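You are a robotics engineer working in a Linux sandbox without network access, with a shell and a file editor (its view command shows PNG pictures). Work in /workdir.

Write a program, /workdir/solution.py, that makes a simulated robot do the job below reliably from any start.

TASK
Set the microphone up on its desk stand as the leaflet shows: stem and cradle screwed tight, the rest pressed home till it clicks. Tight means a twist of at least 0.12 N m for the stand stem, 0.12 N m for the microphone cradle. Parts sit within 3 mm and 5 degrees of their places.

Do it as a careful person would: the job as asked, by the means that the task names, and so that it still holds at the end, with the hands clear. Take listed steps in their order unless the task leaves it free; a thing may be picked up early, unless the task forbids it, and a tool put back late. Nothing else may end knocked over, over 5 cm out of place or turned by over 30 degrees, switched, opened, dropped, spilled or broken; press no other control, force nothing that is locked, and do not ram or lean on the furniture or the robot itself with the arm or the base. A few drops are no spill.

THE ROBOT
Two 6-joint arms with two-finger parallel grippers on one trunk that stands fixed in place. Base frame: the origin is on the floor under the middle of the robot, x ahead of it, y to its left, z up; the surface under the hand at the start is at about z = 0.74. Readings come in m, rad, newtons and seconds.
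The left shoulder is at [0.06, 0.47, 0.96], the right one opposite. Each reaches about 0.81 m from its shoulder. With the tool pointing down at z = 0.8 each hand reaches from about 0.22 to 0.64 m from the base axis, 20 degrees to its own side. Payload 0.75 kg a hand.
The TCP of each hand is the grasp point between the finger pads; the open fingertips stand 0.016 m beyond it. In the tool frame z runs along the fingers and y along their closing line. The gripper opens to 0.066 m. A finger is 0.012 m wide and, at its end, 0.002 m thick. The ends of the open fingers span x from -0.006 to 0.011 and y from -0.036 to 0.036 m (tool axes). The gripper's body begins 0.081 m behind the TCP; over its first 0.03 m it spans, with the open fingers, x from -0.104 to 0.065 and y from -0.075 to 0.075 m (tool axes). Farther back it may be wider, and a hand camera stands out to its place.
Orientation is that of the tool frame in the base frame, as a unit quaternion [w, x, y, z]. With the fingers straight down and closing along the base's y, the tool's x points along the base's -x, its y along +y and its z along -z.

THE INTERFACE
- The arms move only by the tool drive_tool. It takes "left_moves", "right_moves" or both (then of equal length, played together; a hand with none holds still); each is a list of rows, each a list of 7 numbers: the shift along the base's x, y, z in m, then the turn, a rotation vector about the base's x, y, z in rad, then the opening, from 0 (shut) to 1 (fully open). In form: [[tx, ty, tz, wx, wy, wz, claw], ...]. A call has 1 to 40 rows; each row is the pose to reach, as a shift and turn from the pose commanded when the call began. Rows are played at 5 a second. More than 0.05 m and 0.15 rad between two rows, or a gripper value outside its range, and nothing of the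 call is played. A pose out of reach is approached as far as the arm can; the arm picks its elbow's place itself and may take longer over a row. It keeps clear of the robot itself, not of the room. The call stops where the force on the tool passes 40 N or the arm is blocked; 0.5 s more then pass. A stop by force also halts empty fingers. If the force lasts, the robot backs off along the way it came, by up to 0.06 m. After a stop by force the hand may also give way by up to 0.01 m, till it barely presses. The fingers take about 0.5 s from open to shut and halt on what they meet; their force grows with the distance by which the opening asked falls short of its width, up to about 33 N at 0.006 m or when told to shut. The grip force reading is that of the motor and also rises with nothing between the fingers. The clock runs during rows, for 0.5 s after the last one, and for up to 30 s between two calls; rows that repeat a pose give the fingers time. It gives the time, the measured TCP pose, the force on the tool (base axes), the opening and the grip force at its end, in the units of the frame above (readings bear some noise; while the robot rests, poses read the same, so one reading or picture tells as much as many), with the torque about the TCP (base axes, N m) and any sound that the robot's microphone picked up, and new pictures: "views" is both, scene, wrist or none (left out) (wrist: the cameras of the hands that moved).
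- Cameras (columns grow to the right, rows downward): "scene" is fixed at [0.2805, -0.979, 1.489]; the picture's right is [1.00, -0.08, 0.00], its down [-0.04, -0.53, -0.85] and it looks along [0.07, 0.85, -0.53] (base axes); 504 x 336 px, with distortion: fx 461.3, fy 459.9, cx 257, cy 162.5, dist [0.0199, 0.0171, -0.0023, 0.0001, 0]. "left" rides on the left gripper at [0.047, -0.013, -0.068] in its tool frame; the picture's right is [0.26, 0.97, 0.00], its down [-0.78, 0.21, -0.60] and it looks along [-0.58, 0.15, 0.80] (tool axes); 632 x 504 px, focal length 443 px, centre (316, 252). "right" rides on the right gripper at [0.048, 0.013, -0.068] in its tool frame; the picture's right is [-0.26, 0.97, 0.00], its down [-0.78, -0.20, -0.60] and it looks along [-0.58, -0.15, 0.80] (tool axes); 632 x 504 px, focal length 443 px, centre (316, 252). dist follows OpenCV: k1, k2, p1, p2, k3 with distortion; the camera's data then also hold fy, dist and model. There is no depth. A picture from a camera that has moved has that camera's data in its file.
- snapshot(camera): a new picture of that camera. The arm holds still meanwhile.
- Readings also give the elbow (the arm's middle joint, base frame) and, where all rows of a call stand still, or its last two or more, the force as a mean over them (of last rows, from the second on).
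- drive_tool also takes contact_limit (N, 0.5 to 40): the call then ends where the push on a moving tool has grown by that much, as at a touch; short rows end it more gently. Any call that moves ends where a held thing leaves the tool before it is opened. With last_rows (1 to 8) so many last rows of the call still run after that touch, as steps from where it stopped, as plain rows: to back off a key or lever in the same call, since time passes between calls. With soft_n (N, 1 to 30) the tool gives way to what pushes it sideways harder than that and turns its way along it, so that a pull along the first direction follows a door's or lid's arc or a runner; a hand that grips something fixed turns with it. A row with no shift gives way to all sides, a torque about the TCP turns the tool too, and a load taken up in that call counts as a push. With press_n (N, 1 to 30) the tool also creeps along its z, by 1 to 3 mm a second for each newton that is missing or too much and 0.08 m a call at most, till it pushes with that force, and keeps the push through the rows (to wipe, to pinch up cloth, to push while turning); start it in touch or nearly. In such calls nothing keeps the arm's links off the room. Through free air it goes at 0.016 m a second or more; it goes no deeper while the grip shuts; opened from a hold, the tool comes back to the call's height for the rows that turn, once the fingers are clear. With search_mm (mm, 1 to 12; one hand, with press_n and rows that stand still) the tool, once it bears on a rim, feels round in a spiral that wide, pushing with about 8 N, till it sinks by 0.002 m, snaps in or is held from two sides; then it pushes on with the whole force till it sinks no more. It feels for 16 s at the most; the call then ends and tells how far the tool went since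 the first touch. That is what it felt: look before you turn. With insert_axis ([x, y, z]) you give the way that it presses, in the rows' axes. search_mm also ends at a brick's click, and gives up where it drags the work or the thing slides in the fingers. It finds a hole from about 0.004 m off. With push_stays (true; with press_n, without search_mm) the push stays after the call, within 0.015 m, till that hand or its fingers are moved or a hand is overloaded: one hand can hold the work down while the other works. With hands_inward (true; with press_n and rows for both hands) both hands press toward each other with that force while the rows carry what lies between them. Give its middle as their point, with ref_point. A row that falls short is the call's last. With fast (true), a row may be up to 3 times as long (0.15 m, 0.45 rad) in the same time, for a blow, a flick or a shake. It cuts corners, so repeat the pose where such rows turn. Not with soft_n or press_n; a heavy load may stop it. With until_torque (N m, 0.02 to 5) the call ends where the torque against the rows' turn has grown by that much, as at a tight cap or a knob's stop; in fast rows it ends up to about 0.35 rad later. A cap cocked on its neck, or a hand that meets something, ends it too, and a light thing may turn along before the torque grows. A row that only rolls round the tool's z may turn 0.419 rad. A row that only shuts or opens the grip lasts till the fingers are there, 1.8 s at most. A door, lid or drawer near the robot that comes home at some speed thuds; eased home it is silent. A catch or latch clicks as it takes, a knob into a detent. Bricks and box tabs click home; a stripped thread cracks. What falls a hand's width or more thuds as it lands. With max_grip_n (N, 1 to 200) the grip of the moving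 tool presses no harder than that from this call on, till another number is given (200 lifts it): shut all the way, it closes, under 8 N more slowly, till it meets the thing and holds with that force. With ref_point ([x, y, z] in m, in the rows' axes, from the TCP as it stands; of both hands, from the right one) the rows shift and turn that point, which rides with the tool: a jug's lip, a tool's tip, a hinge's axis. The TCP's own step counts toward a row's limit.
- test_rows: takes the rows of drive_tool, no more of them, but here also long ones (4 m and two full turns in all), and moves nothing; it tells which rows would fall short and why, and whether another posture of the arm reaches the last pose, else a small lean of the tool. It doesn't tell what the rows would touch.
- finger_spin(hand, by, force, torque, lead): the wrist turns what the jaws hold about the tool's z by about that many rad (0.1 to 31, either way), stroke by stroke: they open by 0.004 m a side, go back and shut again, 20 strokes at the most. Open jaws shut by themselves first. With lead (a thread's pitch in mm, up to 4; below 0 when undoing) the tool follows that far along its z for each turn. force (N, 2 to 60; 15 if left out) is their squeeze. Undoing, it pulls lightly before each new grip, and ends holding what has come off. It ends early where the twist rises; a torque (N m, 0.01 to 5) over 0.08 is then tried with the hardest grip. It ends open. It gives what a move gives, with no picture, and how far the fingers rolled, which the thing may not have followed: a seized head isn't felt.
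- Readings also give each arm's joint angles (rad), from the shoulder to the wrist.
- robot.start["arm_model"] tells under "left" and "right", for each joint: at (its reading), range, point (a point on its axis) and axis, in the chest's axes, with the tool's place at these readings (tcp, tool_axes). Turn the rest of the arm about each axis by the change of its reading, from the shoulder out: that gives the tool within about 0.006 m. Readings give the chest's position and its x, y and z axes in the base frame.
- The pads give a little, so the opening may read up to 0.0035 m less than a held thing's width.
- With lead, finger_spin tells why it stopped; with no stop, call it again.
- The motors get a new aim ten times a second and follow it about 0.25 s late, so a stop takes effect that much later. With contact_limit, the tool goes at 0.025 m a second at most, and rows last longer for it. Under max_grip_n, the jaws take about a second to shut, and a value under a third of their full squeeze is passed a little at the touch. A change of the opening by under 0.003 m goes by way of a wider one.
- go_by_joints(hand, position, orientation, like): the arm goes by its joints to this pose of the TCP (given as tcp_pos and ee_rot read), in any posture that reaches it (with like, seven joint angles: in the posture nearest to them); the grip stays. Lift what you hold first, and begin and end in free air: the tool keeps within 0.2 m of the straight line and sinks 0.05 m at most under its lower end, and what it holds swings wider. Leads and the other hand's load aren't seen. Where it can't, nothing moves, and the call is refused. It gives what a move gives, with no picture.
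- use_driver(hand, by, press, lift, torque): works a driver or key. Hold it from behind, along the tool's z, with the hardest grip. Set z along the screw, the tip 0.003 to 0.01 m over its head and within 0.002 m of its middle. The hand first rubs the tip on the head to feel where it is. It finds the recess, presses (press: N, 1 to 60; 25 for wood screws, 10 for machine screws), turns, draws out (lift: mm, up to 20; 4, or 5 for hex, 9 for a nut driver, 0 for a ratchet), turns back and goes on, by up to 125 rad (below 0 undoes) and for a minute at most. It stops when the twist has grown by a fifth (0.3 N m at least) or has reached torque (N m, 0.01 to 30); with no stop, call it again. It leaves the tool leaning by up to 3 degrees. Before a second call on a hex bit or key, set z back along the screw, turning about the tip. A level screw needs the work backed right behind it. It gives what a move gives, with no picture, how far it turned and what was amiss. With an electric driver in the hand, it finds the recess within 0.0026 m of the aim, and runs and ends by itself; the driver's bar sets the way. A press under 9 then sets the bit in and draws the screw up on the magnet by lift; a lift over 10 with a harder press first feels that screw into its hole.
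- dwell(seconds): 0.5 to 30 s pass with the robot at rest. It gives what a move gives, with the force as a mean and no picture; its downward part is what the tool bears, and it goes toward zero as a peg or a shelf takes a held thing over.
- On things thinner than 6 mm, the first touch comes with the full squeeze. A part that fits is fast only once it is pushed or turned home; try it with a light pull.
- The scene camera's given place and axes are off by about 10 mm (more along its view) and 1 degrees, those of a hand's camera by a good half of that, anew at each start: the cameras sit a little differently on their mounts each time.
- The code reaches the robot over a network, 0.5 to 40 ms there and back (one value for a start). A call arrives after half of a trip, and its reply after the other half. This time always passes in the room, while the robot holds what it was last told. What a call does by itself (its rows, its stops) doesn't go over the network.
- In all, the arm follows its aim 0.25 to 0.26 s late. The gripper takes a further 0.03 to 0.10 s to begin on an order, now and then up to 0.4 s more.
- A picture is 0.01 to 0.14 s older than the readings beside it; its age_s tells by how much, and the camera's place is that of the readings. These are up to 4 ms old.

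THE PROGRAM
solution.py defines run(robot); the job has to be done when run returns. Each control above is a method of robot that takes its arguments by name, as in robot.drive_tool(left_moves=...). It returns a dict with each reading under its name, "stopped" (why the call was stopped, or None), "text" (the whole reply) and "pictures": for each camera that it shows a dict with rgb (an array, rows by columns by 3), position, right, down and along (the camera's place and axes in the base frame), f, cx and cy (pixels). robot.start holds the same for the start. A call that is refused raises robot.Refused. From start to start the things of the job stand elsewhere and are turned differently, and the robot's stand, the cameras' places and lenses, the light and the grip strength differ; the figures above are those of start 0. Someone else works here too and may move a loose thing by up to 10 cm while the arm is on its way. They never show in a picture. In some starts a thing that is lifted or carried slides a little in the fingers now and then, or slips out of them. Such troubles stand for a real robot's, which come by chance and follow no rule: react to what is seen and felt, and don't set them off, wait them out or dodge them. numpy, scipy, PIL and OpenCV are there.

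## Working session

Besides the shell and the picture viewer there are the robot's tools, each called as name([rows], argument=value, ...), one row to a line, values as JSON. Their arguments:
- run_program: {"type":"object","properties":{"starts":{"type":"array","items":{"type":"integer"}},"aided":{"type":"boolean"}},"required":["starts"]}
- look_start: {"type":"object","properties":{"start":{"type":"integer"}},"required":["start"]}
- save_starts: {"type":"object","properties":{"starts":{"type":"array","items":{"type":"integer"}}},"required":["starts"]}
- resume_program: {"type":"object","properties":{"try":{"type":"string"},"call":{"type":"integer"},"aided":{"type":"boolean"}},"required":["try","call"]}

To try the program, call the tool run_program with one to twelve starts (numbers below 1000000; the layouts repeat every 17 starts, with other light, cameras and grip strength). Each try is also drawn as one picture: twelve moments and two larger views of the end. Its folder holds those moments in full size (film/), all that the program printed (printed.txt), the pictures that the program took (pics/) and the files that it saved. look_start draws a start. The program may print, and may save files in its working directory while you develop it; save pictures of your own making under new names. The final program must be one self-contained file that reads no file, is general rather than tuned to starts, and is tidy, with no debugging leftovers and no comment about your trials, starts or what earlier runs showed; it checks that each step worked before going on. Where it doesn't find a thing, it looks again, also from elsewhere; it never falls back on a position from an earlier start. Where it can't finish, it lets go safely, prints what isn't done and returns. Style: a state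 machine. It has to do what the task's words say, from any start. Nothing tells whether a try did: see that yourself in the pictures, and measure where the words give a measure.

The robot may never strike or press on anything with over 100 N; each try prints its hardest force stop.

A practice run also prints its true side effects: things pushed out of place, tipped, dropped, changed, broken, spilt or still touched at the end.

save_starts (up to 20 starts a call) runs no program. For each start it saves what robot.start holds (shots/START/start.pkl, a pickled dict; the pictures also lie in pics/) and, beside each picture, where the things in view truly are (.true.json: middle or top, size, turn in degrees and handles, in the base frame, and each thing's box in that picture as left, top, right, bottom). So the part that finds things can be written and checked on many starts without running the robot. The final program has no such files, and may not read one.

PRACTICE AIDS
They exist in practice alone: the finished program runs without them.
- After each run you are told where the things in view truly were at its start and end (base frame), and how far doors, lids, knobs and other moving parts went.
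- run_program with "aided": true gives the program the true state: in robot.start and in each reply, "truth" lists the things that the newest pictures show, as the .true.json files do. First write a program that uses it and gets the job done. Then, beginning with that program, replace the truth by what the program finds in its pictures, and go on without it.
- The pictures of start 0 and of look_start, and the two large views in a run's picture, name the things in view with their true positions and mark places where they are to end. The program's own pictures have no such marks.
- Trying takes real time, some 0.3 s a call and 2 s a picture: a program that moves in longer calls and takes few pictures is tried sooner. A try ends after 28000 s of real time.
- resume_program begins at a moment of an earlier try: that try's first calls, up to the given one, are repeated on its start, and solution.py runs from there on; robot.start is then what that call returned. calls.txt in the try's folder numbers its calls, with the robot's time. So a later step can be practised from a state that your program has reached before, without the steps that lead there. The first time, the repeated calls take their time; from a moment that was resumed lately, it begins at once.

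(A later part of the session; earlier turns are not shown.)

```bash
cd /workdir; cat src/60_room.py src/70_hand.py; cat dev/hm.py dev/hs.py
```

```text
# ---------------------------------------------------------------- keeping clear of things

FINGER_BALLS = np.array([[1, 1, 12.5, 2.5], [7, 1, 12.5, 2.5], [-1, 3.5, 5, 4], [7, 3.5, 5, 4],
                         [-3, 6, -6, 6], [8, 6, -6, 6], [-6, 10.5, -22, 9], [8, 10.5, -22, 9],
                         [-9, 15, -40, 13], [9, 15, -40, 13], [-10, 14, -62, 14], [10, 14, -62, 14]]) * MM
BODY_BALLS = np.array([[x, y, -96, 16] for x in (-14, 14) for y in (-62, -38, -13, 13, 38, 62)]
                      + [[-83, 0, -105, 32], [-45, 0, -115, 26], [52, 0, -77, 22], [38, 0, -102, 20],
                         [0, 0, -128, 36], [0, 0, -165, 34], [0, 0, -200, 34]]) * MM
LOAD_BALLS = {
    "stem": [[0, 0, 12, 15], [0, 0, 35, 10], [0, 0, 55, 10], [0, 0, 73, 9]],
    "cradle": [[0, 0, 12, 15], [0, 0, 31, 25]],
    "body": [[0, 0, z, 16] for z in (14, 36, 58, 80, 104)],
    "grille": [[0, 0, 17, 20], [0, 0, 34, 19]],
    "shield": ([[0, 0, 14, 7], [0, 0, 33, 11], [0, 0, 54, 11]] + [[0, 0, z, 6] for z in range(75, 170, 15)]
               + [[0, 34 * np.cos(a), 209 + 34 * np.sin(a), 9] for a in np.arange(14) * np.pi / 7]),
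}
ROBOT_BODY = Solids([pose((-0.12, 0, 0.6)), pose((-0.2, 0, 1.2))] + [pose(p) for p in SHOULDER.values()],
                    [(0.3, 0.7, 0.235), (0.2, 0.25, 0.5), (0.08, 0.08, 0.12), (0.08, 0.08, 0.12)],
                    [False, False, True, True])
CLUTTER_CORNER, CLUTTER_STEP, CLUTTER_CELLS = np.array([0.1, -0.7, TABLE + 0.005]), 0.01, (80, 141, 34)


def travel_length(change):
    return np.linalg.norm(change * [0.6, 0.6, 0.45, 0.2, 0.2, 0.1], axis=-1)


def passable_part(a, b, passable):
    """The postures on the straight way from a to b up to the first that is not passable, and whether b is reached."""
    Q = np.linspace(a, b, 2 + int(travel_length(b - a) / 0.012))[1:]
    good = passable(Q)
    return Q[:np.argmin(np.r_[good, False])], good.all()


def connect(ends, targets, passable):
    """Grows a tree of ways from each end toward the targets. Returns the first way on which they meet, or None."""
    trees = [[[end]] for end in ends]

    def grow(tree, target):
        way = tree[np.argmin(travel_length(np.array([way[-1] for way in tree]) - target))]
        Q, reached = passable_part(way[-1], target, passable)
        Q = Q if reached else Q[:len(Q) * 3 // 4]
        tree += [way + [q] for q in Q[::-8]]
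        return way + list(Q[-1:]), reached

    for i, target in enumerate([ends[0], *targets]):
        one, _ = grow(trees[i % 2], target)
        other, met = grow(trees[1 - i % 2], one[-1])
        if met:
            return (one + other[-2::-1])[::-1 if i % 2 else 1]
    return None


def shorten(path, passable):
    """Cuts the corners of a way."""
    points = [q for a, b in zip(path, path[1:]) for q in np.linspace(a, b, 2 + int(travel_length(b - a) / 0.05))[1:]]
    short = [path[0]]
    while points:
        far = next((i for i in range(len(points) - 1, 0, -1) if passable_part(short[-1], points[i], passable)[1]), 0)
        short.append(points[far])
        points = points[far + 1:]
    return short


class Room:
    """Distances from an arm to the table, the job's things, the other arm and whatever else stands about."""

    def __init__(self, world):
        self.world, self.hands, self.clutter, self.free = world, {}, None, False
        self.random = np.random.default_rng(1)

    def map_clutter(self, views):
        """Counts as taken each cell up to 0.18 m over the table that no view saw wholly against bare wood.

        The space round the job's own things is left out.
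        """
        world = self.world
        cells = CLUTTER_CORNER + CLUTTER_STEP * grid(*map(np.arange, CLUTTER_CELLS[:2] + (18,)))
        mapped = [name for name in world.things
                  if self.clutter is not None and not self.is_cluttered(name, world.where(name))]
        to_things = np.concatenate([*map(world.solids(mapped).distance, np.array_split(cells, 20))])
        self.free |= (to_things < 0.03) | (cells[:, 0] < 0.22)
        for view in views:
            near = apply(inverse(world.camera(view)), cells)
            bare = cv2.morphologyEx(np.uint8(view.wood()), cv2.MORPH_OPEN, round_kernel(4))
            bare = cv2.distanceTransform(cv2.morphologyEx(bare, cv2.MORPH_CLOSE, round_kernel(2)), cv2.DIST_L2, 3)
            radius, shown = view.lookup(bare, view.project(near))
            self.free |= (radius * near[:, 2] / view.focal > 0.7 * CLUTTER_STEP) & shown & (near[:, 2] > 0.05)
        height = (np.cumsum(self.free.reshape(CLUTTER_CELLS[:2] + (18,)), 2) == 0).sum(2)
        height = ndimage.grey_closing(ndimage.grey_opening(height, 2), 4)
        taken = np.arange(CLUTTER_CELLS[2]) < height[..., None]
        self.clutter = (ndimage.distance_transform_edt(~taken) - ndimage.distance_transform_edt(taken)) * CLUTTER_STEP

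    def to_clutter(self, points):
        """The distance from points to the space that is not known to be free."""
        if self.clutter is None:
            return points[..., 2] - (TABLE + 0.26)
        index = (points.reshape(-1, 3) - CLUTTER_CORNER).T / CLUTTER_STEP
        distance = ndimage.map_coordinates(self.clutter, index, order=1, mode="nearest")
        return (distance + np.maximum(index[2] - CLUTTER_CELLS[2], 0) * CLUTTER_STEP).reshape(points.shape[:-1])

    def is_cluttered(self, name, T):
        """Whether a thing at T would be where the table was not seen bare."""
        return self.clutter is not None and self.to_clutter(np.r_[SHAPES[name].middle(T)[:2], TABLE]) < 0

    def arm_solids(self, side, q, width):
        """An arm from its elbow on, as boxes and a cylinder."""
        T, points, _ = chain(side, q + self.world.zeros(side))
        along = unit(points[4] - points[2])
        forearm = pose((points[2] + points[4]) / 2, rot(unit(np.cross(Z, along)) * np.arccos(along[2])))
        blocks = np.array([[2, -2, 13, 14, 17], [0, -50, 22, 28, 31], [-20, -105, 96, 78, 30],
                           [50, -80, 25, 25, 25], [0, -175, 38, 38, 60]]) * MM
        blocks[:2, 3] += width / 2
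        solids = Solids([*(T @ pose(blocks[:, :1] * X + blocks[:, 1:2] * Z)), forearm],
                        [*blocks[:, 2:], (0.04, 0.04, 0.18)], [False] * 5 + [True])
        return solids.placed(self.world.stand(side))

    def other_hand(self, side):
        return next(hand for hand in self.hands.values() if hand.side != side)

    def other_arm(self, side):
        """The other arm as it stands, with what it holds."""
        hand = self.other_hand(side)
        solids = self.arm_solids(hand.side, hand.q, hand.width)
        return solids + SHAPES[hand.load[0]].solids.placed(hand.tool @ hand.load[1]) if hand.load else solids

    def unsure(self):
        """The space in which the missing things may stand."""
        lost = self.world.lost.values()
        heights = [max(offset[2, 3] + SHAPES[name].height for name, offset in group.items()) for _, group in lost]
        return Solids([pose(place) for place, _ in lost], [(0.14, 0.14, h) for h in heights], [True] * len(lost))

    def clearance(self, side, Q, width, load=None, touching=(), extra=Solids()):
        """The least distance to any obstacle in each posture.

        load is a held thing's name and its pose in the tool's axes. The fingers' ends and the load may
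        come near the things named in touching, and near the table if "table" is among them.
        """
        world = self.world
        good = within_range(Q)
        out = np.full(len(Q), -1.0)
        if not good.any():
            return out
        T, points, _ = chain(side, Q[good] + world.zeros(side))
        finger = FINGER_BALLS + [0, width / 2, 0, 0]
        balls = np.vstack([finger, finger * [1, -1, 1, 1], BODY_BALLS])
        is_load = np.zeros(len(balls), bool)
        if load:
            held = np.array(LOAD_BALLS[load[0]]) * MM
            balls = np.vstack([balls, np.c_[apply(load[1], held[:, :3]), held[:, 3]]])
            is_load = np.arange(len(balls)) >= len(is_load)
        forearm = points[:, 4:5] + np.linspace(0.15, 1, 6)[:, None] * (points[:, 2:3] - points[:, 4:5])
        centres = apply(world.stand(side), np.concatenate([apply(T, balls[:, :3]), forearm], 1))
        radii, is_load = np.r_[balls[:, 3], [0.036] * 6], np.r_[is_load, [False] * 6]
        may_touch = is_load | np.r_[balls[:, 2] > -0.05, [False] * 6]
        distance = centres[..., 2] - TABLE
        if "table" in touching:
            distance[:, may_touch] = np.where(is_load, 1, radii + 0.005 + 2 * (distance - radii))[:, may_touch]
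        away = [*touching, load and load[0]]
        touched = [name for name in world.things if name not in touching or name == away[-1]]
        for solids, which in ((world.solids(away) + ROBOT_BODY + extra, slice(None)),
                              (world.solids(touched), ~may_touch)):
            some = centres[:, which]
            to_solids = solids.distance(some.reshape(-1, 3)).reshape(some.shape[:2])
            distance[:, which] = np.minimum(distance[:, which], to_solids)
        out[good] = (np.minimum(distance, self.to_clutter(centres) + 0.01 * may_touch) - radii).min(1)
        return out

    def detours(self, side, ends, count):
        """Random postures about the way between two, most of them higher and nearer to the shoulder."""
        world, random = self.world, self.random
        along = np.clip(random.uniform(-0.3, 1.3, (count, 1)), 0, 1)
        Q = ends[0] + along * (ends[1] - ends[0])
        first, last = world.tool(side, ends)
        turn = unrot(last[:3, :3] @ first[:3, :3].T)
        T = pose(first[:3, 3] + along * (last - first)[:3, 3], np.array([rot(a * turn) for a in along]) @ first[:3, :3])
        T[::2] = world.tool(side, Q[::2])
        reach = random.uniform(0.02, 0.3, (count, 1))
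        shift = reach * unit(random.normal(size=(count, 3)) * 0.7 + Z * 0.8
                             + 0.4 * unit(SHOULDER[side] - T[:, :3, 3]) - 0.4 * T[:, :3, 2])
        yaw, pitch = random.normal(size=(2, count)) * reach[:, 0] * 2
        Q = world.joints(side, pose(T[:, :3, 3] + shift, spin(2, yaw) @ T[:, :3, :3] @ spin(1, pitch / 2)), Q)
        return Q[within_range(Q)]

    def route(self, side, start, goal, width, load=None):
        """Postures between which straight moves of the joints are clear, or None. A load is tipped little."""
        world = self.world
        ends = np.array([np.clip(start, JOINT_LOW + 1e-3, JOINT_HIGH - 1e-3), goal])
        tools = world.tool(side, ends)
        extra = self.other_arm(side) + self.unsure()
        at_ends = self.clearance(side, ends, width, load, (), extra)

        def passable(Q):
            T = world.tool(side, Q)
            gone = np.linalg.norm(T[:, None, :3, 3] - tools[:, :3, 3], axis=2)
            needed = np.minimum(margin, (at_ends - 0.002 + 8 * margin * gone).min(1))
            good = self.clearance(side, Q, width, load, (), extra) >= needed
            return good & (lean_of(T @ load[1]) < lean_of(tools @ load[1]).max() + tip) if load else good

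        for margin, tip in ((0.018, 0.35), (0.018, 0.8), (0.01, 1.6)):
            Q = self.detours(side, ends, 600)
            if path := connect(ends, Q[passable(Q)][:200], passable):
                return shorten(shorten(path, passable)[::-1], passable)[::-1]
        return None
# ---------------------------------------------------------------- moving one hand

STIFFNESS = np.array([43, 265, 227, 10.4, 37, 10.4])
PLAY = np.array([2.3, 3.5, 6, 2, 2, 2]) * 0.001
NOTICED = np.array([0.7, 1.5, 1.5, 2, 2, 2]) * 0.001
SAG = np.array([0, 0.039, 0.023, 0.03, 0.03, 0])
GAP, PAD_GIVE = 0.018, 0.0015


class Trouble(Exception):
    """A step could not be carried out."""
    weight, missing = 1, None


class Missing(Trouble):
    """A thing is not where it was believed to be."""

    def __init__(self, name):
        super().__init__(f"the {name} is not where it was")
        self.missing = name


class NotFound(Trouble):
    """A thing is nowhere to be seen."""
    weight = 4


class Hand:
    """One arm. Its aim is kept ahead of the wanted posture by the sag and the friction of each joint."""

    def __init__(self, robot, side, world, room):
        self.robot, self.side, self.world, self.room = robot, side, world, room
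        room.hands[side] = self
        self.clicked = False
        self.read(robot.start)
        self.claw, self.opened_to = min(1.0, self.width / FULL_OPENING), self.width
        self.lead, self.unsure = self.slack(self.q)[0], np.ones(6, bool)

    def read(self, reply):
        side = self.side
        q = np.delete(reply[f"{side}_joint angles"], 2) * JOINT_SIGN[side]
        T = chain(side, q)[0]
        error = np.r_[reply[f"{side}_tcp_pos"] - T[:3, 3],
                      unrot(from_quaternion(reply[f"{side}_ee_rot"]) @ T[:3, :3].T)]
        weight = np.array([3, 3, 3, 1, 1, 1])
        J = jacobian(side, q) * weight[:, None]
        self.q = q + np.linalg.solve(J.T @ J + np.eye(6), J.T @ (weight * error))
        self.listen(reply)
        self.width = reply[f"{side}_gripper_width"]
        self.twist = -np.array(reply[f"{side}_wrist_torque"]) @ T[:3, 2]

    def listen(self, reply):
        self.clicked |= any(sound in str(reply.get("heard")) for sound in ("snap", "click"))

    @property
    def tool(self):
        return self.world.tool(self.side, self.q)

    @property
    def load(self):
        held = [name for name in self.world.things if self.world.held_by(name) == self.side]
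        return (held[0], self.world.where(held[0])) if held else None

    @property
    def has_dropped(self):
        return self.load and self.width < 0.002

    def joints(self, T, near=None):
        return self.world.joints(self.side, T, self.q if near is None else near)

    def eased(self, T):
        """A tool pose, leant outward as far as is needed to bring it within easy reach."""
        axis = unit(np.cross(T[:3, 3] - SHOULDER[self.side], Z))
        poses = [pose(T[:3, 3], rot(lean * axis) @ T[:3, :3]) for lean in np.arange(0, 0.6, 0.03)]
        return poses[np.argmax(self.joints(np.array(poses))[:, 2] > 0.55)]

    def slack(self, q):
        """The lead that each joint needs against gravity, and against its friction."""
        T, points, axes = chain(self.side, q)
        sag = SAG * np.cross(axes, (T[:3, 3] + points[4]) / 2 - points)[:, 2]
        return sag, PLAY + np.abs(sag) * [0, 0.5, 0, 0, 0, 0]

    def drive(self, aims, **options):
        """Plays joint aims as rows from the present aim."""
        present = self.q + self.lead
        start, first = chain(self.side, np.array([present, aims[0]]))[0]
        jump = np.linalg.norm(untwist(inverse(start) @ first).reshape(2, 3), axis=1) / [0.045, 0.14]
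        T = chain(self.side, np.array([*np.linspace(present, aims[0], 2 + int(jump.max()))[1:-1], *aims]))[0]
        rows = [[*(U[:3, 3] - start[:3, 3]), *unrot(U[:3, :3] @ start[:3, :3].T), self.claw] for U in T]
        reply = self.robot.drive_tool(**{f"{self.side}_moves": np.array(rows).tolist()}, **options)
        self.read(reply)
        self.lead = aims[-1] - self.q
        if reply["stopped"]:
            self.lead, self.unsure[:] = self.slack(self.q)[0] * ("now the measured one" not in reply["text"]), True
        return reply

    def follow(self, Q, push=0.0, hold=0, **options):
        """Moves through postures. push is a downward force to be added at each of them."""
        start, last, way, aims = self.q, self.q, np.zeros(6), []
        for q in Q:
            sag, play = self.slack(q)
            moved = np.abs(q - last) > NOTICED
            way, last = np.where(moved, np.sign(q - last), way), np.where(moved, q, last)
            bend = -push * jacobian(self.side, q)[2] / STIFFNESS
            aims.append(q + sag + bend + play * np.clip(way + 2 * bend / play, -1, 1))
        reply = self.drive(aims + aims[-1:] * hold, **options)
        if not (push or reply["stopped"]):
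            moved = (self.q - start) * way > 0.003
            self.lead += moved * np.where(self.unsure, 1, 0.4) * (sag + play * way - self.lead)
            self.lead = np.clip(self.lead, sag - play - 0.008, sag + play + 0.008)
            self.unsure &= ~moved
        return reply

    def line(self, T, step=0.012):
        """The postures on a straight line to a tool pose."""
        start, Q = self.tool, [self.q]
        shift, turn = T[:3, 3] - start[:3, 3], unrot(T[:3, :3] @ start[:3, :3].T)
        count = 1 + int(max(np.linalg.norm(shift) / step, np.linalg.norm(turn) / 0.1))
        for part in np.arange(1, count + 1) / count:
            Q.append(self.joints(pose(start[:3, 3] + part * shift, rot(part * turn) @ start[:3, :3]), Q[-1]))
        if not np.isfinite(Q).all() or count > 34:
            raise Trouble(f"the {self.side} hand cannot go straight there")
        return Q[1:]

    def move(self, T, step=0.012, **options):
        return self.expect_free(self.follow(self.line(T, step), **options))

    def settle(self, T, point=(0, 0, 0), within=MM, step=0.012):
        """Goes straight to a pose and corrects until a point of the tool is within reach of its place."""
        for attempt in range(8):
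            error = apply(self.tool, np.array([point]))[0] - apply(T, np.array([point]))[0]
            turned = np.linalg.norm(unrot(self.tool[:3, :3] @ T[:3, :3].T))
            if np.linalg.norm(error * [1, 1, 0.35]) < within * (1 + attempt / 10) and turned < 0.025:
                return
            self.move(T, step, hold=1)

    def expect_free(self, reply):
        if reply["stopped"]:
            raise Trouble(f"the {self.side} hand was stopped: {reply['stopped']}")
        if self.has_dropped:
            raise Trouble(f"the {self.load[0]} has slipped out")
        if self.load and self.feels_slide():
            raise Trouble(f"the {self.load[0]} has slid in the fingers")
        return reply

    def feels_slide(self):
        """Whether the fingers have closed in on a narrower stretch of the load. If so, its new pose is noted."""
        name, T = self.load
        slides = np.arange(0, 0.08, 0.002)
        widths = np.array([SHAPES[name].width(pad_height(inverse(T)) + slide) for slide in slides])
        fitting = slides[np.abs(widths - PAD_GIVE - self.width) < 0.003]
        if not len(fitting) or fitting[0] == 0:
            return False
        self.world.put(name, T @ pose(-fitting[:6].mean() * Z), IN_HAND, self.side)
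        return True

    def travel(self, goal):
        """Goes to a posture by a clear route."""
        if not within_range(goal):
            raise Trouble(f"the {self.side} hand does not reach there")
        for _ in range(3):
            load = self.load
            route = self.room.route(self.side, self.q, goal, self.width, load)
            if route is None:
                raise Trouble(f"no clear route for the {self.side} hand")
            Q = []
            for a, b in zip(route, route[1:]):
                T = chain(self.side, np.linspace(a, b, 21))[0]
                pace = max(np.linalg.norm(np.diff(T[:, :3, 3], axis=0), axis=1).max() / (0.025 if load else 0.036),
                           max(np.linalg.norm(unrot(u[:3, :3] @ v[:3, :3].T)) for u, v in zip(T, T[1:])) / 0.115,
                           np.abs(b - a).max() / 20 / 0.13)
                speed = np.minimum(1, np.arange(1, int(20 * pace) + 5) / 3)
                speed = np.minimum(speed, speed[::-1])
                Q += list(a + (np.cumsum(speed) / speed.sum())[:, None] * (b - a))
            for part in np.array_split(Q, 1 + len(Q) // (6 if load else 26)):
                self.expect_free(self.follow(part))
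            if np.abs(self.q - goal).max() < 0.15:
                return
            if np.abs(self.q - goal)[3] > 1.5:
                self.untangle()
        raise Trouble(f"the {self.side} arm does not take the posture asked")

    def untangle(self):
        """Turns a wrist that has flipped over back, high above the table."""
        self.move(shifted(self.tool, Z * np.clip(TABLE + 0.4 - self.tool[2, 3], 0, 0.2)))
        T = chain(self.side, self.q)[0]
        like = np.insert(solve_joints(self.side, T) * JOINT_SIGN[self.side], 2, 0)
        turn = unrot(T[:3, :3])
        angle = np.linalg.norm(turn)
        self.read(self.robot.go_by_joints(hand=self.side, position=T[:3, 3].tolist(), like=like.tolist(),
                                          orientation=[np.cos(angle / 2), *(np.sin(angle / 2) * unit(turn))]))
        self.lead, self.unsure[:] = self.slack(self.q)[0], True

    def roll(self, angle, step, hold=0, **options):
        """Turns the last joint alone; any push stays as it is."""
        angles = np.linspace(0, angle, 2 + int(abs(angle) / step))[1:]
        aims = list(self.q + self.lead + np.outer(angles, np.eye(6)[5]))
        return self.drive(aims + aims[-1:] * hold, **options)

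    def push(self, force):
        return self.follow([self.q], force, hold=2)

    def lower(self, T, most):
        """Lowers the load step by step to a pose, or till it clicks. Where it stays, the push grows up to a force.

        Returns the postures from which it did not sink.
        """
        held, force, stays = self.load[1], 0.2, []
        for _ in range(30):
            q, height = self.q, (self.tool @ held - T)[2, 3]
            if height < 0 or force > most or self.clicked:
                break
            self.expect_free(self.follow([self.joints(shifted(T, (height - 0.004) * Z) @ inverse(held))], force, 2))
            if (self.tool @ held - T)[2, 3] > height - MM:
                force, stays = force + 2, stays + [q]
            else:
                force = max(0.2, force - 2)
        return stays

    def back_off(self, distance):
        self.move(self.eased(self.tool @ pose(-distance * Z)))

    def withdraw(self, shift):
        """Goes straight as far along a shift as the way gets no tighter."""
        T = shifted(self.tool, np.linspace(0, 1, 11)[:, None] * shift)
        Q = self.joints(T)
        free = self.room.clearance(self.side, Q, self.width, self.load, extra=self.room.other_arm(self.side))
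        reached = np.argmin(np.r_[free >= min(free[0] - 0.003, 0.008), False]) - 1
        if reached > 0 and within_range(Q[reached]):
            self.follow(self.line(T[reached]))

    def grip(self, width):
        """Opens or shuts the fingers to a width; 0 grips with full force."""
        self.claw, self.opened_to = min(1.0, width / FULL_OPENING), width or self.opened_to
        self.drive([self.q + self.lead] * 2)

    def lower_load(self):
        """Lowers what is held straight down till it touches something."""
        if load := self.load:
            height = SHAPES[load[0]].solids.placed(self.tool @ load[1]).spans()[0].min() - TABLE
            self.follow(self.line(self.eased(shifted(self.tool, -height * Z))), contact_limit=5)
            self.world.put(load[0], self.tool @ load[1], FALLEN)

    def clear_out(self):
        """Loosens the fingers and draws them back from whatever they are at."""
        self.grip(max(self.opened_to, self.width + GAP * (self.claw == 0)))
        self.withdraw(-0.09 * self.tool[:3, 2])

    def view(self):
        reply = self.robot.snapshot(camera=self.side)
        self.listen(reply)
        return self.world.add(View(self.side, reply["pictures"][self.side], self.q, self.width))

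    def sees(self, tools, points):
        """Which points of the room the camera would see from each tool pose, past the fingers and the load."""
        mount, model = self.world.mount(self.side), self.world.views[0]
        on_tool = apply(inverse(tools), points).reshape(-1, 3)
        near = apply(inverse(mount), on_tool)
        seen = (np.abs(model.project(near) - model.centre) < model.size / 2 - 15).all(1) & (near[:, 2] > 0.04)
        seen &= ~fingers_hide(self.width - 0.004, mount[:3, 3], on_tool)
        if self.load:
            seen &= ~SHAPES[self.load[0]].solids.placed(self.load[1]).hides(mount[:3, 3], on_tool)
        return seen.reshape(len(tools), -1)
__name__='x';exec(open('/workdir/dev/fake.py').read())
class Stop(BaseException): pass
def say(*a): print(*a,file=sys.stderr)
for L,name,p in ((6,'cradle',(.632,-.081)),(9,'grille',(.639,-.048))):
    def hook(job,n,rng,notes):
        w=job.world
        if n=='pick' and job.name==name:
            w.put(name,pose((*p,TABLE)));P=job.planner
            try: say(L,name,'pick',P.pick(name)[0].side)
            except Trouble as t: say(L,t)
            for h in job.hands.values():
              for z in (PARTS[name].grips[0].height,PARTS[name].grips[0].height+.008):
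                for tilt in (0,.3,.45,.6,.75,.9,1.05,1.25,1.4,-.6,-.9):
                    holds=Grip(z,tilt,0,72).holds();tools=w.where(name)@holds;Q=h.joints(tools,np.zeros(6));e=ease(Q);ok=within_range(Q)
                    if not ok.any(): continue
                    op=opening_for(name,holds[0]);f=job.room.clearance(h.side,Q,op,None,(name,'table'));f2=job.room.clearance(h.side,Q,op-.012,None,(name,'table'))
                    s=P.rate_picks(h,name,w.where(name),holds)
                    say('  ',h.side[0],'z%.3f t%.2f'%(z,tilt),'reach %d easy %d'%(ok.sum(),(e>0).sum()),'best ease %.2f'%e.max(),'free(easy) %.0f'%(1e3*f[e>0].max(initial=-1)),'narrow %.0f'%(1e3*f2[e>0].max(initial=-1)),'free(reach) %.0f'%(1e3*f[ok].max()),'score %.2f'%s.max())
            raise Stop
    try: dry(L,0,hook)
    except Stop: pass
# collects situations in which a moved part cannot be picked (real clutter maps)
exec(open('/workdir/dev/lib.py').read())
exec(open('/workdir/src/80_job.py').read())
class FR:
    class Refused(Exception): pass
    start=pickle.load(open('/workdir/shots/0/start.pkl','rb'))
CELLS=CLUTTER_CORNER+CLUTTER_STEP*grid(*map(np.arange,CLUTTER_CELLS))
def clutter_of(L):
    f='/workdir/dev/cl_%d.npy'%L
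    if not os.path.exists(f):
        run=[r for r in sorted(glob.glob('/workdir/runs/0[45][0-9]_start*')) if int(r.split('start')[1])%17==L and os.path.exists(r+'/state.pkl') and os.path.exists(r+'/log.txt') and 'survey' in open(r+'/log.txt').read()][-1]
        np.save(f,pickle.load(open(run+'/state.pkl','rb'))['clutter']<0)
    return np.load(f)
def scene(L,name,p=None):
    job=Job(FR());w=job.world;P=shot_truth(L)
    if L in(3,6,7,15,16):
        w.put('base',P['base']);P['base']=shifted(P['base'],job.planner.base_shift())
    for n in('base','holder','stem','cradle','body','grille'): w.put(n,P[n])
    w.fix('shield','holder',pose())
    for n in list(PARTS)[:list(PARTS).index(name)]: w.fix(n,'base',PARTS[n].seat)
    taken=clutter_of(L)
    if p is not None:
        key='holder' if name=='shield' else name
        w.renew(key,pose((*p,TABLE),w.where(key)[:3,:3]))
        near=np.flatnonzero(np.hypot(*(CELLS[:,:2]-p).T)<.06);t=taken.reshape(-1).copy()
        low=near[(CELLS[near,2]<TABLE+.01)&(w.solids([n for n in w.things if n not in w.group(key)]).distance(CELLS[near])<.03)]
        for i in low: t[i:i+CLUTTER_CELLS[2]]=False
        taken=t.reshape(CLUTTER_CELLS)
    job.room.clutter=(ndimage.distance_transform_edt(~taken)-ndimage.distance_transform_edt(taken))*CLUTTER_STEP
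    return job
def can(job,name):
    try: return job.planner.pick(name)
    except Trouble: return None
if __name__=='__main__':
    bad=[];n=0
    for L in eval(sys.argv[1]):
        rng=np.random.default_rng(L)
        for name in PARTS:
            job=scene(L,name);w=job.world;key='holder' if name=='shield' else name;T=w.where(key);others=w.solids(w.group(key));r=dict(stem=.015,cradle=.022,body=.015,grille=.019,shield=.034)[name]
            got=0
            for _ in range(200):
                a=rng.uniform(0,2*np.pi);p=T[:3,3]+rng.uniform(.04,.1)*np.array([np.cos(a),np.sin(a),0])
                if others.distance(p[None]+.01*Z)[0]<r+.012 or job.room.to_clutter(p[None]+.005*Z)[0]<r-.01 or not .26<p[0]<.645 or abs(p[1]-w.where('base')[1,3])>.27: continue
                n+=1;got+=1
                if not can(scene(L,name,p[:2]),name): bad.append((L,name,p[:2]));print(L,name,p[:2].round(3),flush=True)
                if got==int(sys.argv[2]): break
        pickle.dump((n,bad),open('/workdir/dev/hs.pkl','wb'))
    print(n,'cases',len(bad),'bad')
```

```bash
cd /workdir; cat src/72_scout.py; cat dev/fake.py dev/harness.py; cat dev/z11.py
```

```text
# ---------------------------------------------------------------- finding the things

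WORK_MIDDLE = np.array([0.46, 0.0, TABLE])
WORK_SPAN = (0.24, 0.32)


def turned(step, end=2 * np.pi):
    return pose(R=spin(2, np.arange(0, end, step)))


class Scout:
    """Chooses where to look from, and finds the things."""

    def __init__(self, world, room, hands):
        self.world, self.room, self.hands = world, room, hands
        self.random = np.random.default_rng(2)

    def park(self, hand):
        side = np.sign(SHOULDER[hand.side][1])
        goal = hand.joints(pose((0.26, 0.48 * side, TABLE + 0.37), pointing(-0.9 * side, 0.2)), np.zeros(6))
        if np.abs(goal - hand.q).max() > 0.1:
            hand.travel(goal)

    def use(self, hand):
        """Gets the other hand out of the way."""
        self.park(self.room.other_hand(hand.side))
        return hand

    def overviews(self, hand, aim, ranges, count=4000):
        """Clear postures from which the camera looks down at about the aim."""
        toward = aim - SHOULDER[hand.side]
        heading = np.arctan2(toward[1], toward[0]) + self.random.uniform(-1.3, 1.3, count)
        along = pointing(heading, self.random.uniform(0.15, 0.85, count))[..., 2]
        R = pointing(heading, np.arccos(-along[:, 2]), self.random.uniform(-1.1, 1.1, count))
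        R = R @ spin(2, yaw_of(self.world.mount(hand.side)))
        distance = self.random.uniform(*ranges, (count, 1))
        eyes = aim + self.random.normal(size=(count, 3)) * [0.2, 0.2, 0] * distance - along * distance
        Q = hand.joints(pose(eyes, R) @ inverse(self.world.mount(hand.side)), np.zeros(6))[eyes[:, 0] > 0.2]
        Q = Q[within_range(Q) & (Q[:, 4] > 0.35) & (np.abs(Q[:, 3]) < 1.3) & (Q[:, 2] > 0.55)][:600]
        return Q[self.room.clearance(hand.side, Q, hand.width, hand.load, extra=self.room.unsure()) > 0.025]

    def tour(self, hand, aim, cells, seen, count, ranges):
        """Takes pictures of the aim from unlike postures, covering the cells that were seen least."""
        if not hand.load and hand.claw < 1:
            hand.grip(FULL_OPENING)
        Q = self.overviews(hand, aim, ranges)
        if not len(Q):
            return []
        tools = self.world.tool(hand.side, Q)
        covered = hand.sees(tools, cells)
        centred = hand.sees(tools, aim + grid([-0.05, 0.05], [-0.05, 0.05], [0.01])).mean(1)
        views, weight = [], [2, 2, 1.5, 1.5, 1.5, 0.7]
        for _ in range(count):
            earlier = np.array([view.q for view in self.world.views[-20:] if view.side == hand.side] + [hand.q])
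            unlike = np.linalg.norm((Q[:, None] - earlier) * weight, axis=2)
            gain = covered @ 0.5 ** seen / (0.5 ** seen).sum()
            best = np.argmax(2 * gain + 0.5 * np.minimum(unlike.min(1), 1.6) - 0.12 * unlike[:, -1] + 2 * centred)
            hand.travel(Q[best])
            views.append(hand.view())
            seen += covered[best]
        return views

    def survey(self):
        """Looks the table over with both hands, corrects the arms' readings and finds the things."""
        world = self.world
        world.forget()
        aim, views = WORK_MIDDLE, []
        offsets = grid(*(np.linspace(-s, s, 9) for s in WORK_SPAN), [0.03])
        seen = np.zeros(len(offsets))
        for hand in self.hands.values():
            self.use(hand)
            own = []
            for count in (2, 5):
                own += self.tour(hand, aim, aim * [0, 1, 0] + WORK_MIDDLE + offsets, seen, count, (0.34, 0.52))
                discs = [(world.camera(view) @ disc.T)[:3, 3]
                         for view in views + own if (disc := world.spot_disc(view))]
                aim = np.r_[np.median(discs, 0)[:2], TABLE] if discs else aim
            if not world.fit_mount(own):
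                raise Trouble(f"the {hand.side} camera does not show its fingers")
            views += own
        agreed = world.anchor(views)
        if min(sum(view.side == side for view in agreed) for side in self.hands) < 4:
            raise Missing("base")
        place = world.where("base")[:3, 3]
        del world.things["base"]
        world.put("base", world.search(SHAPES["base"], views, turned(0.1), place[None])[0], spread=FRESH)
        world.observe(views)
        middle = WORK_MIDDLE + place * Y
        for name in ("shield", "cradle", "grille", "body", "stem"):
            world.lost[name] = middle, dict.fromkeys([name] + ["holder"] * (name == "shield"), pose())
            fit = self.best_fit(name, views, [self.standing(name, views, middle, WORK_SPAN)])
            self.adopt(name, views, fit, CLEARLY_SEEN)
        world.observe(views, (3,))
        self.room.map_clutter(views)

    def standing(self, name, views, middle, span):
        """The likeliest pose of a thing that stands upright within span of the middle, and what it rests on."""
        world = self.world
        rough = SHAPES[{"shield": "rod", "base": "disc"}.get(name, name)]
        T, = world.search(rough, views, pose()[None], world.free_places(middle, span, 0.004))
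        if rough is not SHAPES[name]:
            turns = turned(0.05)
            if name == "shield":
                turns = pose(R=spin(2, yaw_of(world.where("base")) - np.pi / 2)) @ turned(0.05, np.pi)
            T, = world.search(SHAPES[name], views, turns, T[:3, 3] + grid(*[[-0.002, 0, 0.002]] * 2, [0]))
        return T, ON_TABLE if T[2, 3] == TABLE else FALLEN

    def guesses(self, name, views, middle, span):
        """The ways in which a missing thing may have come to rest: upright, in its holder, on the stand or fallen."""
        world, shape = self.world, SHAPES[name]
        yield self.standing(name, views, middle, span)
        if name == "shield" and "holder" in world.things:
            yield world.where("holder"), ON_STAND
        if name in PARTS and "base" in world.things and PARTS[name].partner in world.group("base"):
            heights = grid([0], [0], np.arange(0, PARTS[name].entry + 0.003, 0.002))
            yield world.search(shape, views, world.where("base")[None] @ PARTS[name].seat, heights)[0], ON_STAND
        for pitch in FALLEN_PITCHES.get(name, ()):
            stances = turned(0.26 if pitch < np.pi else 7) @ shape.stance(pitch)
            for T in world.search(shape, views, stances, world.free_places(middle, span, 0.006), 5, 6):
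                yield world.polish(shape, views, T, self.random), FALLEN

    def best_fit(self, name, views, guesses):
        """Fits a missing thing to the views from each guess. Returns the best fit's quality, pose and rest."""
        world, fits = self.world, []
        known = dict(world.things)
        for T, rest in guesses:
            self.suppose(name, views, T, rest)
            T = world.where(name)
            fits.append(((world.shows(views, name) or 0) - 0.08 * self.room.is_cluttered(name, T), T, rest))
            world.things = dict(known)
        world.observe(views, (4,))
        return max(fits, key=lambda fit: fit[0])

    def suppose(self, name, views, T, rest):
        world = self.world
        world.put(name, T, rest, spread=FRESH if rest == ON_TABLE else 4)
        for other, offset in world.lost[name][1].items():
            if rest == ON_TABLE or name == "base":
                world.fix(other, name, offset)
        world.observe(views, (5, 4))

    def adopt(self, name, views, fit, least):
        """Notes a missing thing's place if the fit's quality is at least so good."""
        if fit[0] > least:
            self.suppose(name, views, *fit[1:])
            del self.world.lost[name]
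        return fit[0] > least

    def look_round(self, name, aim, span, count, ranges, turn=0):
        """Takes pictures of the table about an aim and fits a missing thing to them. Returns the views and the fit."""
        hands = sorted(self.hands.values(),
                       key=lambda hand: (bool(hand.load), np.linalg.norm(SHOULDER[hand.side] - aim)))
        cells = aim + grid(*[np.linspace(-span, span, 7)] * 2, [0.03])
        views = self.tour(self.use(hands[turn]), aim, cells, np.zeros(len(cells)), count, ranges)
        if not views:
            return views, (0,)
        self.world.observe(views)
        return views, self.best_fit(name, views, self.guesses(name, views, aim, (span, span)))

    def find(self, name):
        """Looks for a missing thing, from farther afield each time, and checks from close by what looks like it."""
        middle = np.r_[self.world.lost[name][0][:2], TABLE]
        for attempt, span in enumerate((0.15, 0.22, 0.35)):
            views, fit = self.look_round(name, middle, span, 3 + attempt, (0.3 + 0.03 * attempt, 0.48), attempt % 2)
            if fit[0] > SEEN:
                place = SHAPES[name].middle(fit[1])
                self.world.lost[name] = np.r_[place[:2], self.world.lost[name][0][2]], self.world.lost[name][1]
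                if fit[0] < SURELY_SEEN or fit[2] == FALLEN:
                    near = 0.18 + SHAPES[name].height / 2
                    close, check = self.look_round(name, np.r_[place[:2], TABLE], 0.036, 3, (near, near + 0.1))
                    views, fit = views + close, check if close else fit
                if self.adopt(name, views, fit, (SEEN + CLEARLY_SEEN) / 2):
                    return self.room.map_clutter(views)
        raise NotFound(f"the {name} cannot be found")

    def inspect(self, name):
        """Looks at a part on the stand from two sides, and whether the things about are still in their places.

        The base may have turned along with a part that was screwed on.
        """
        world, T = self.world, self.world.where(name)
        hand = min(self.hands.values(), key=lambda hand: np.linalg.norm(hand.tool[:3, 3] - T[:3, 3]))
        points = np.vstack([T[:3, 3] + grid([0], [0], [0, 0.05]),
                            apply(world.where("base"), grid([-0.04, 0.06], [-0.04, 0.04], [0.01]))])
        views = self.tour(hand, points[:3].mean(0), points, np.zeros(len(points)), 2, (0.24, 0.34))
        if not views:
            raise Trouble(f"the {name} cannot be looked at")
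        on_base = inverse(world.where("base")) @ T
        on_base[:2, 3] = PARTS[name].seat[:2, 3]
        if PARTS[name].turning_height:
            for view in reversed(views):
                world.refit(view, "base", WIDE_SWIVELS)
        self.fit(views[0], "base")
        world.renew(name, world.where("base") @ on_base)
        self.fit(views[0], name)
        world.observe(views, (4, 3))
        if (world.shows(views, name) or 0) < SEEN:
            raise Missing(name)
        for other in set(world.things) - {"holder", name, *world.group("base")}:
            if (world.shows(views, other) or 1) < SEEN / 2:
                world.lose(other, world.where(other)[:3, 3])

    def peek(self, hand, T, name, points):
        """Looks past the load at points of a thing, from a clear pose near to a tool pose."""
        shift = self.random.normal(size=(3000, 3)) * self.random.uniform(0, 0.06, (3000, 1))
        pitch, yaw = self.random.uniform(-0.1, 0.7, 3000), self.random.normal(size=3000) * 0.15
        tools = pose(T[:3, 3] + shift, spin(2, yaw) @ T[:3, :3] @ spin(1, pitch))
        Q = hand.joints(tools, hand.joints(T, np.zeros(6)))
        steep = np.minimum(unit((tools @ self.world.mount(hand.side))[:, :3, 3] - points.mean(0))[:, 2], 0.8)
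        score = hand.sees(tools, points).mean(1) + 1.2 * steep
        score -= 3 * np.linalg.norm(shift, axis=1) + 0.4 * np.hypot(pitch, yaw)
        best = np.argsort(np.where(within_range(Q) & (Q[:, 2] > 0.5), -score, 9))[:400]
        clear = self.room.clearance(hand.side, Q[best], hand.width, hand.load) > 0.015
        if not clear.any():
            raise Trouble(f"the {name} cannot be looked at")
        hand.travel(Q[best[clear][0]])
        self.glance(hand, name, hand.load[0])

    def glance(self, hand, *names):
        """Takes a close picture and fits a thing to it, and the others named if they are in view."""
        view = hand.view()
        self.fit(view, *names)
        return view

    def fit(self, view, *names):
        for name in names:
            if (name == names[0] or self.world.in_view(view, name)) and not self.world.refit(view, name):
                raise Missing(name)
# kinematic dry run of the state machine: fake.py layouts [seed] ; seed>0 moves things
exec(open('/workdir/dev/lib.py').read())
exec(open('/workdir/src/80_job.py').read())
V0,D0=thaw('/workdir/runs/036_start11')
import traceback
class FR:
    class Refused(Exception): pass
    start=pickle.load(open('/workdir/shots/0/start.pkl','rb'))
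def room_free(d,r): return d[0]<.22-r and d[1]<.37-r and d[1]>-.24+r and np.hypot(d[0]-.01,d[1]-.29)>.04+r
def dry(layout,seed=0,hook=None,verbose=False):
    job=Job(FR());w=job.world;room=job.room;P=shot_truth(layout);rng=np.random.default_rng(seed*100+layout);notes=[];stat=dict(rows=0,minfree=1,where='')
    for n in('base','holder','stem','cradle','body','grille'): w.put(n,P[n])
    w.fix('shield','holder',pose())
    if seed:
        for n in rng.choice(['base','holder','stem','cradle','body','grille'],2,replace=False):
            for _ in range(100):
                a=rng.uniform(0,7);T=shifted(w.where(n),rng.uniform(.04,.1)*np.array([np.cos(a),np.sin(a),0]))
                if w.solids(w.group(n)).distance(T[None,:3,3]+.01*Z)[0]>(.09 if n=='base' else .05) and room_free(T[:3,3]-P['base'][:3,3],.07 if n=='base' else .03) and .26<T[0,3]<(.52 if n=='base' else .64): w.renew(n,T);notes.append('moved %s %s'%(n,T[:2,3].round(2)));break
    c=CLUTTER_CORNER+CLUTTER_STEP*grid(*map(np.arange,CLUTTER_CELLS));b=P['base'][:3,3];d=c-b;taken=(((c[:,0]>b[0]+.23)|((d[:,1]>.37)&(abs(d[:,0]-.04)<.08))|((d[:,1]<-.24)&(d[:,2]<(-.22-d[:,1])*1.5)))&(c[:,2]<TABLE+.18)|(np.hypot(d[:,0]-.01,d[:,1]-.29)<.028)&(d[:,2]<.11)).reshape(CLUTTER_CELLS)
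    room.clutter=(ndimage.distance_transform_edt(~taken)-ndimage.distance_transform_edt(taken))*CLUTTER_STEP
    turned_={'a':0}
    def patch(h):
        def follow(Q,push=0,hold=0,**k):
            Q=np.array(Q);assert np.isfinite(Q).all()
            if not within_range(Q).all(): notes.append('RANGE %s %s %s'%(stat['state'],job.name,Q[~within_range(Q)][0].round(2)))
            t=[job.name,'base','table']+([job.part.partner,'holder'] if job.name else [])
            free=room.clearance(h.side,Q[within_range(Q)],h.width,h.load,t,room.other_arm(h.side) if stat['state']!='hand_over' else Solids())
            if len(free) and free.min()<stat['minfree']: stat['minfree']=free.min();stat['where']='%s %s %s'%(stat['state'],job.name,[f.name for f in traceback.extract_stack()[-4:-1]])
            h.q=Q[-1];stat['rows']+=len(Q)+hold+2.5
            if h.load and stat['state']=='press' and job.off_seat()[2,3]<.001:
                h.clicked=True;h.q=h.joints(job.aim(0))
            return dict(stopped=None)
        def grip(x):
            h.claw=min(1,x/FULL_OPENING);stat['rows']+=5
            n='base' if stat['state'] in('draw_base_near','put_base_back') else job.name;h.width=x or (h.width if h.load else width_in(n,inverse(w.where(n))@h.tool)-.001)
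            return dict(stopped=None)
        def roll(a,step,hold=0,**k):
            h.q=h.q+np.eye(6)[5]*a;stat['rows']+=abs(a)/step+hold+2.5;h.twist=.3
            if k:
                turned_['a']+=a
                if turned_['a']>24:
                    turned_['a']=0;h.q=h.q-np.eye(6)[5]*a/2;w.put(job.name,job.seat(),ON_STAND);return dict(stopped='torque')
            return dict(stopped=None)
        h.follow,h.grip,h.roll,h.view=follow,grip,roll,lambda:w.views[0]
    for h in job.hands.values(): patch(h)
    job.scout.fit=w.refit=lambda *a:None;w.observe=lambda *a:None;w.shows=lambda *a:1;job.scout.survey=lambda:None
    for n in 'survey find draw_base_near put_base_back pick hand_over carry enter start_thread screw press check recover finish put_down give_up'.split():
        if hasattr(job,n):
            def g(n=n,f=getattr(job,n)):
                stat['state']=n
                if verbose: print(n,job.name,job.hand and job.hand.side,file=sys.stderr)
                if n in('draw_base_near','put_base_back','hand_over','put_down','give_up'): notes.append(n+' '+str(job.name))
                if n=='recover': notes.append('TROUBLE %s: %s'%(job.name,OUT.getvalue().strip().split('Trouble:')[-1]))
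                if n=='screw': notes.append('stroke %s'%((s:=job.planner.stroke(job.name)) and '%s %.1f'%(s[0].side[0],s[2]-s[1])))
                if hook: hook(job,n,rng,notes)
                try: return f()
                except Trouble: raise
                except Exception: traceback.print_exc();raise
            setattr(job,n,g)
    import io,contextlib;t=time.time();OUT=io.StringIO()
    with contextlib.redirect_stdout(OUT): job.run()
    print(layout,seed,'OK' if set(job.stage.values())=={CHECKED} else 'FAIL','%.0fs cpu %.0fs'%(stat['rows']/5,time.time()-t),'free %.0f at %s'%(stat['minfree']*1e3,stat['where']),'; '.join(dict.fromkeys(notes)),flush=True)
    return job
if __name__=='__main__':
    for seed in eval(sys.argv[2]) if len(sys.argv)>2 else [0]:
        for L in eval(sys.argv[1]): dry(L,seed,verbose=len(sys.argv)>3)


import pickle, time, os, traceback
np.set_printoptions(precision=4, suppress=True, linewidth=170)
VERBOSE=0;LOGF=open('log.txt','w')
NAMES={'stand stem':'stem','microphone body':'body','mesh grille':'grille','microphone cradle':'cradle','stand base':'base','shield holder':'holder','pop shield':'shield'}
def say(*a): print(*a,file=LOGF,flush=True)
class Spy:
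    def __init__(s,robot): s.r=robot;s.start=robot.start;s.Refused=robot.Refused;s.n=0;s.log=[];s.truth={};s.clock=0
    def fz(s,side): return next(r[side+'_wrist_force'][2] for _,_,r in s.log[::-1] if side+'_wrist_force' in r)
    def __getattr__(s,name):
        f=getattr(s.r,name)
        def call(**k):
            r=f(**k);s.n+=1;s.clock=r.get('clock',s.clock)
            for t in r.get('truth') or []: s.truth[NAMES.get(t['name'],t['name'])]=t
            s.log.append((name,k,{a:b for a,b in r.items() if a!='pictures'}))
            if r.get('stopped') or r.get('heard'): say('  !',s.n,r.get('stopped'),r.get('heard'))
            return r
        return call
def overlay(w,v,names):
    im=(255*(v.rgb[...,::-1]/255.)**.7).astype(np.uint8).copy()
    for n in names:
        T=w.before_camera(v,n)
        for u in v.project(apply(T,w.edges(v,n,T)[0])):
            if (abs(u)<2000).all(): cv2.circle(im,tuple((u+.5).astype(int).tolist()),1,(0,255,0),-1)
    return np.ascontiguousarray(im[::-1,::-1])
HOME=[]
def instrument(job,spy):
    sv=job.scout.survey;job.scout.survey=lambda:(sv(),HOME.append(job.world.where('base')))
    w=job.world;os.makedirs('ov',exist_ok=True)
    def state(n):
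        f=getattr(job,n)
        def g(*a):
            say('==',spy.n,'t%.0f'%spy.clock,n,job.name,job.hand and job.hand.side,*a)
            try: return f(*a)
            except Trouble as t: say('  TROUBLE',t);raise
            except Exception: print(traceback.format_exc()[-700:]);raise
        setattr(job,n,g)
    for n in 'survey find draw_base_near put_base_back pick hand_over carry enter start_thread screw press check recover finish put_down give_up'.split():
        if hasattr(job,n): state(n)
    add=w.add
    def add2(v):
        v.png=cv2.imencode('.png',np.asarray(v.rgb).astype(np.uint8))[1];return add(v)
    for v in w.views: v.png=cv2.imencode('.png',np.asarray(v.rgb).astype(np.uint8))[1]
    w.add=add2
    sh=w.shows
    def shows(v,n):
        r=sh(v,n);r and r>.2 and say('  shows',n,len(v),round(r,2),w.where(n)[:3,3].round(3),np.degrees(lean_of(w.where(n))).round());return r
    w.shows=shows
    insp=job.scout.inspect
    def insp2(n):
        insp(n);T=job.off_seat();B=inverse(HOME[0])@w.where('base');say('  CHECK',n,(T[:3,3]*1e3).round(1),'lean %.1f'%np.degrees(lean_of(T)),'base %.0fmm %.0fdeg'%(np.hypot(*B[:2,3])*1e3,np.degrees(yaw_of(B))))
    job.scout.inspect=insp2
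    fit=job.scout.fit
    def fit2(view,*names):
        old={n:w.where(n) for n in names};k=w.views.index(view)
        try: fit(view,*names)
        finally:
            out=[]
            for n in names:
                seen=view.sightings.get(w.things[n][0]);d=untwist(inverse(old[n])@w.where(n))
                out.append('%s %s'%(n,seen and 'q%.2f/%d d%s%s'%(seen.quality,seen.count,(d[:3]*1e3).round(1),np.degrees(d[3:]).round(1)+0)))
                t=spy.truth.get(n)
            if job.name in names and 'base' in names:
                T=job.off_seat();out.append('off%s l%.1f'%((T[:3,3]*1e3).round(1),np.degrees(lean_of(T))))
                t=spy.truth.get(job.name)
                if t: out.append('T%s %s'%(t['centre'],t.get('tilt')))
            say('  v%d c%d'%(k,spy.n),view.side[0],*out)
            cv2.imwrite('ov/%03d.jpg'%k,overlay(w,view,names))
    job.scout.fit=fit2
    for h in job.hands.values():
        def wrap_(h,n,show):
            f=getattr(h,n)
            def g(*a,**k):
                r=f(*a,**k);s=show(h,a,k)
                if s: say('    ',n,s)
                return r
            setattr(h,n,g)
        wrap_(h,'move',lambda h,a,k:VERBOSE and 'err %s dq %s lead %s'%(((h.tool[:3,3]-a[0][:3,3])*1e3).round(1),((h.q-h.joints(a[0]))*1e3).round(1),((h.lead-h.slack(h.q)[0])*1e3).round(1)))
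        wrap_(h,'grip',lambda h,a,k:a[0]==0 and 'w%.4f'%h.width)
        wrap_(h,'roll',lambda h,a,k:a[0]>0 and '%.2f q6 %.2f tw %.3f Fz %.1f'%(a[0],h.q[5],h.twist,spy.fz(h.side)))
        wrap_(h,'follow',lambda h,a,k:len(a)>1 and job.name in w.things and a[1] not in(.5,6,8,10) and 'F%g Fz %.1f off%s'%(a[1],spy.fz(h.side),(job.off_seat()[:3,3]*1e3).round(1)))
def run(robot):
    spy=Spy(robot);t=time.process_time();job=Job(spy);instrument(job,spy);w=job.world
    try: MAIN(job,spy)
    except Exception: print(traceback.format_exc()[-900:])
    import resource;print(spy.n,'calls, cpu %.0f, %d MB'%(time.process_time()-t,resource.getrusage(0).ru_maxrss/1024),[s for s in job.stage.values()])
    for v in w.views: v.maps={}
    V=[dict(side=v.side,q=v.q,width=v.width,on_tool=v.on_tool,rgb=cv2.imdecode(v.png,1),focal=v.focal) for v in w.views]
    pickle.dump(dict(views=V,log=spy.log,x=w.x[:36],things={n:w.where(n) for n in w.things},clutter=job.room.clutter,mounts=w.mounts),open('state.pkl','wb'))
def MAIN(job,spy): job.run()

def MAIN(job,spy):
    job.survey();w=job.world
    for k in range(2):
        T=w.where('base');best=None
        for a in np.arange(0,6.3,.2):
            sh=.042*np.array([np.cos(a),np.sin(a),0]) if k==0 else SH
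            M=pose(T[:3,3]+sh,spin(2,-.36))@pose(-T[:3,3])
            room=job.planner.base_room(np.array([M@T,pose(T[:3,3]+2*sh,spin(2,-.72))@pose(-T[:3,3])@T]))
            sc=room[:2-k].min()-.5*max(0,sh[0]+.02)
            if best is None or sc>best[0]: best=sc,M,sh
        SH=best[2];print('room',best[0],SH)
        job.name='stem';job.slide_base(best[1])
    job.finish()
```

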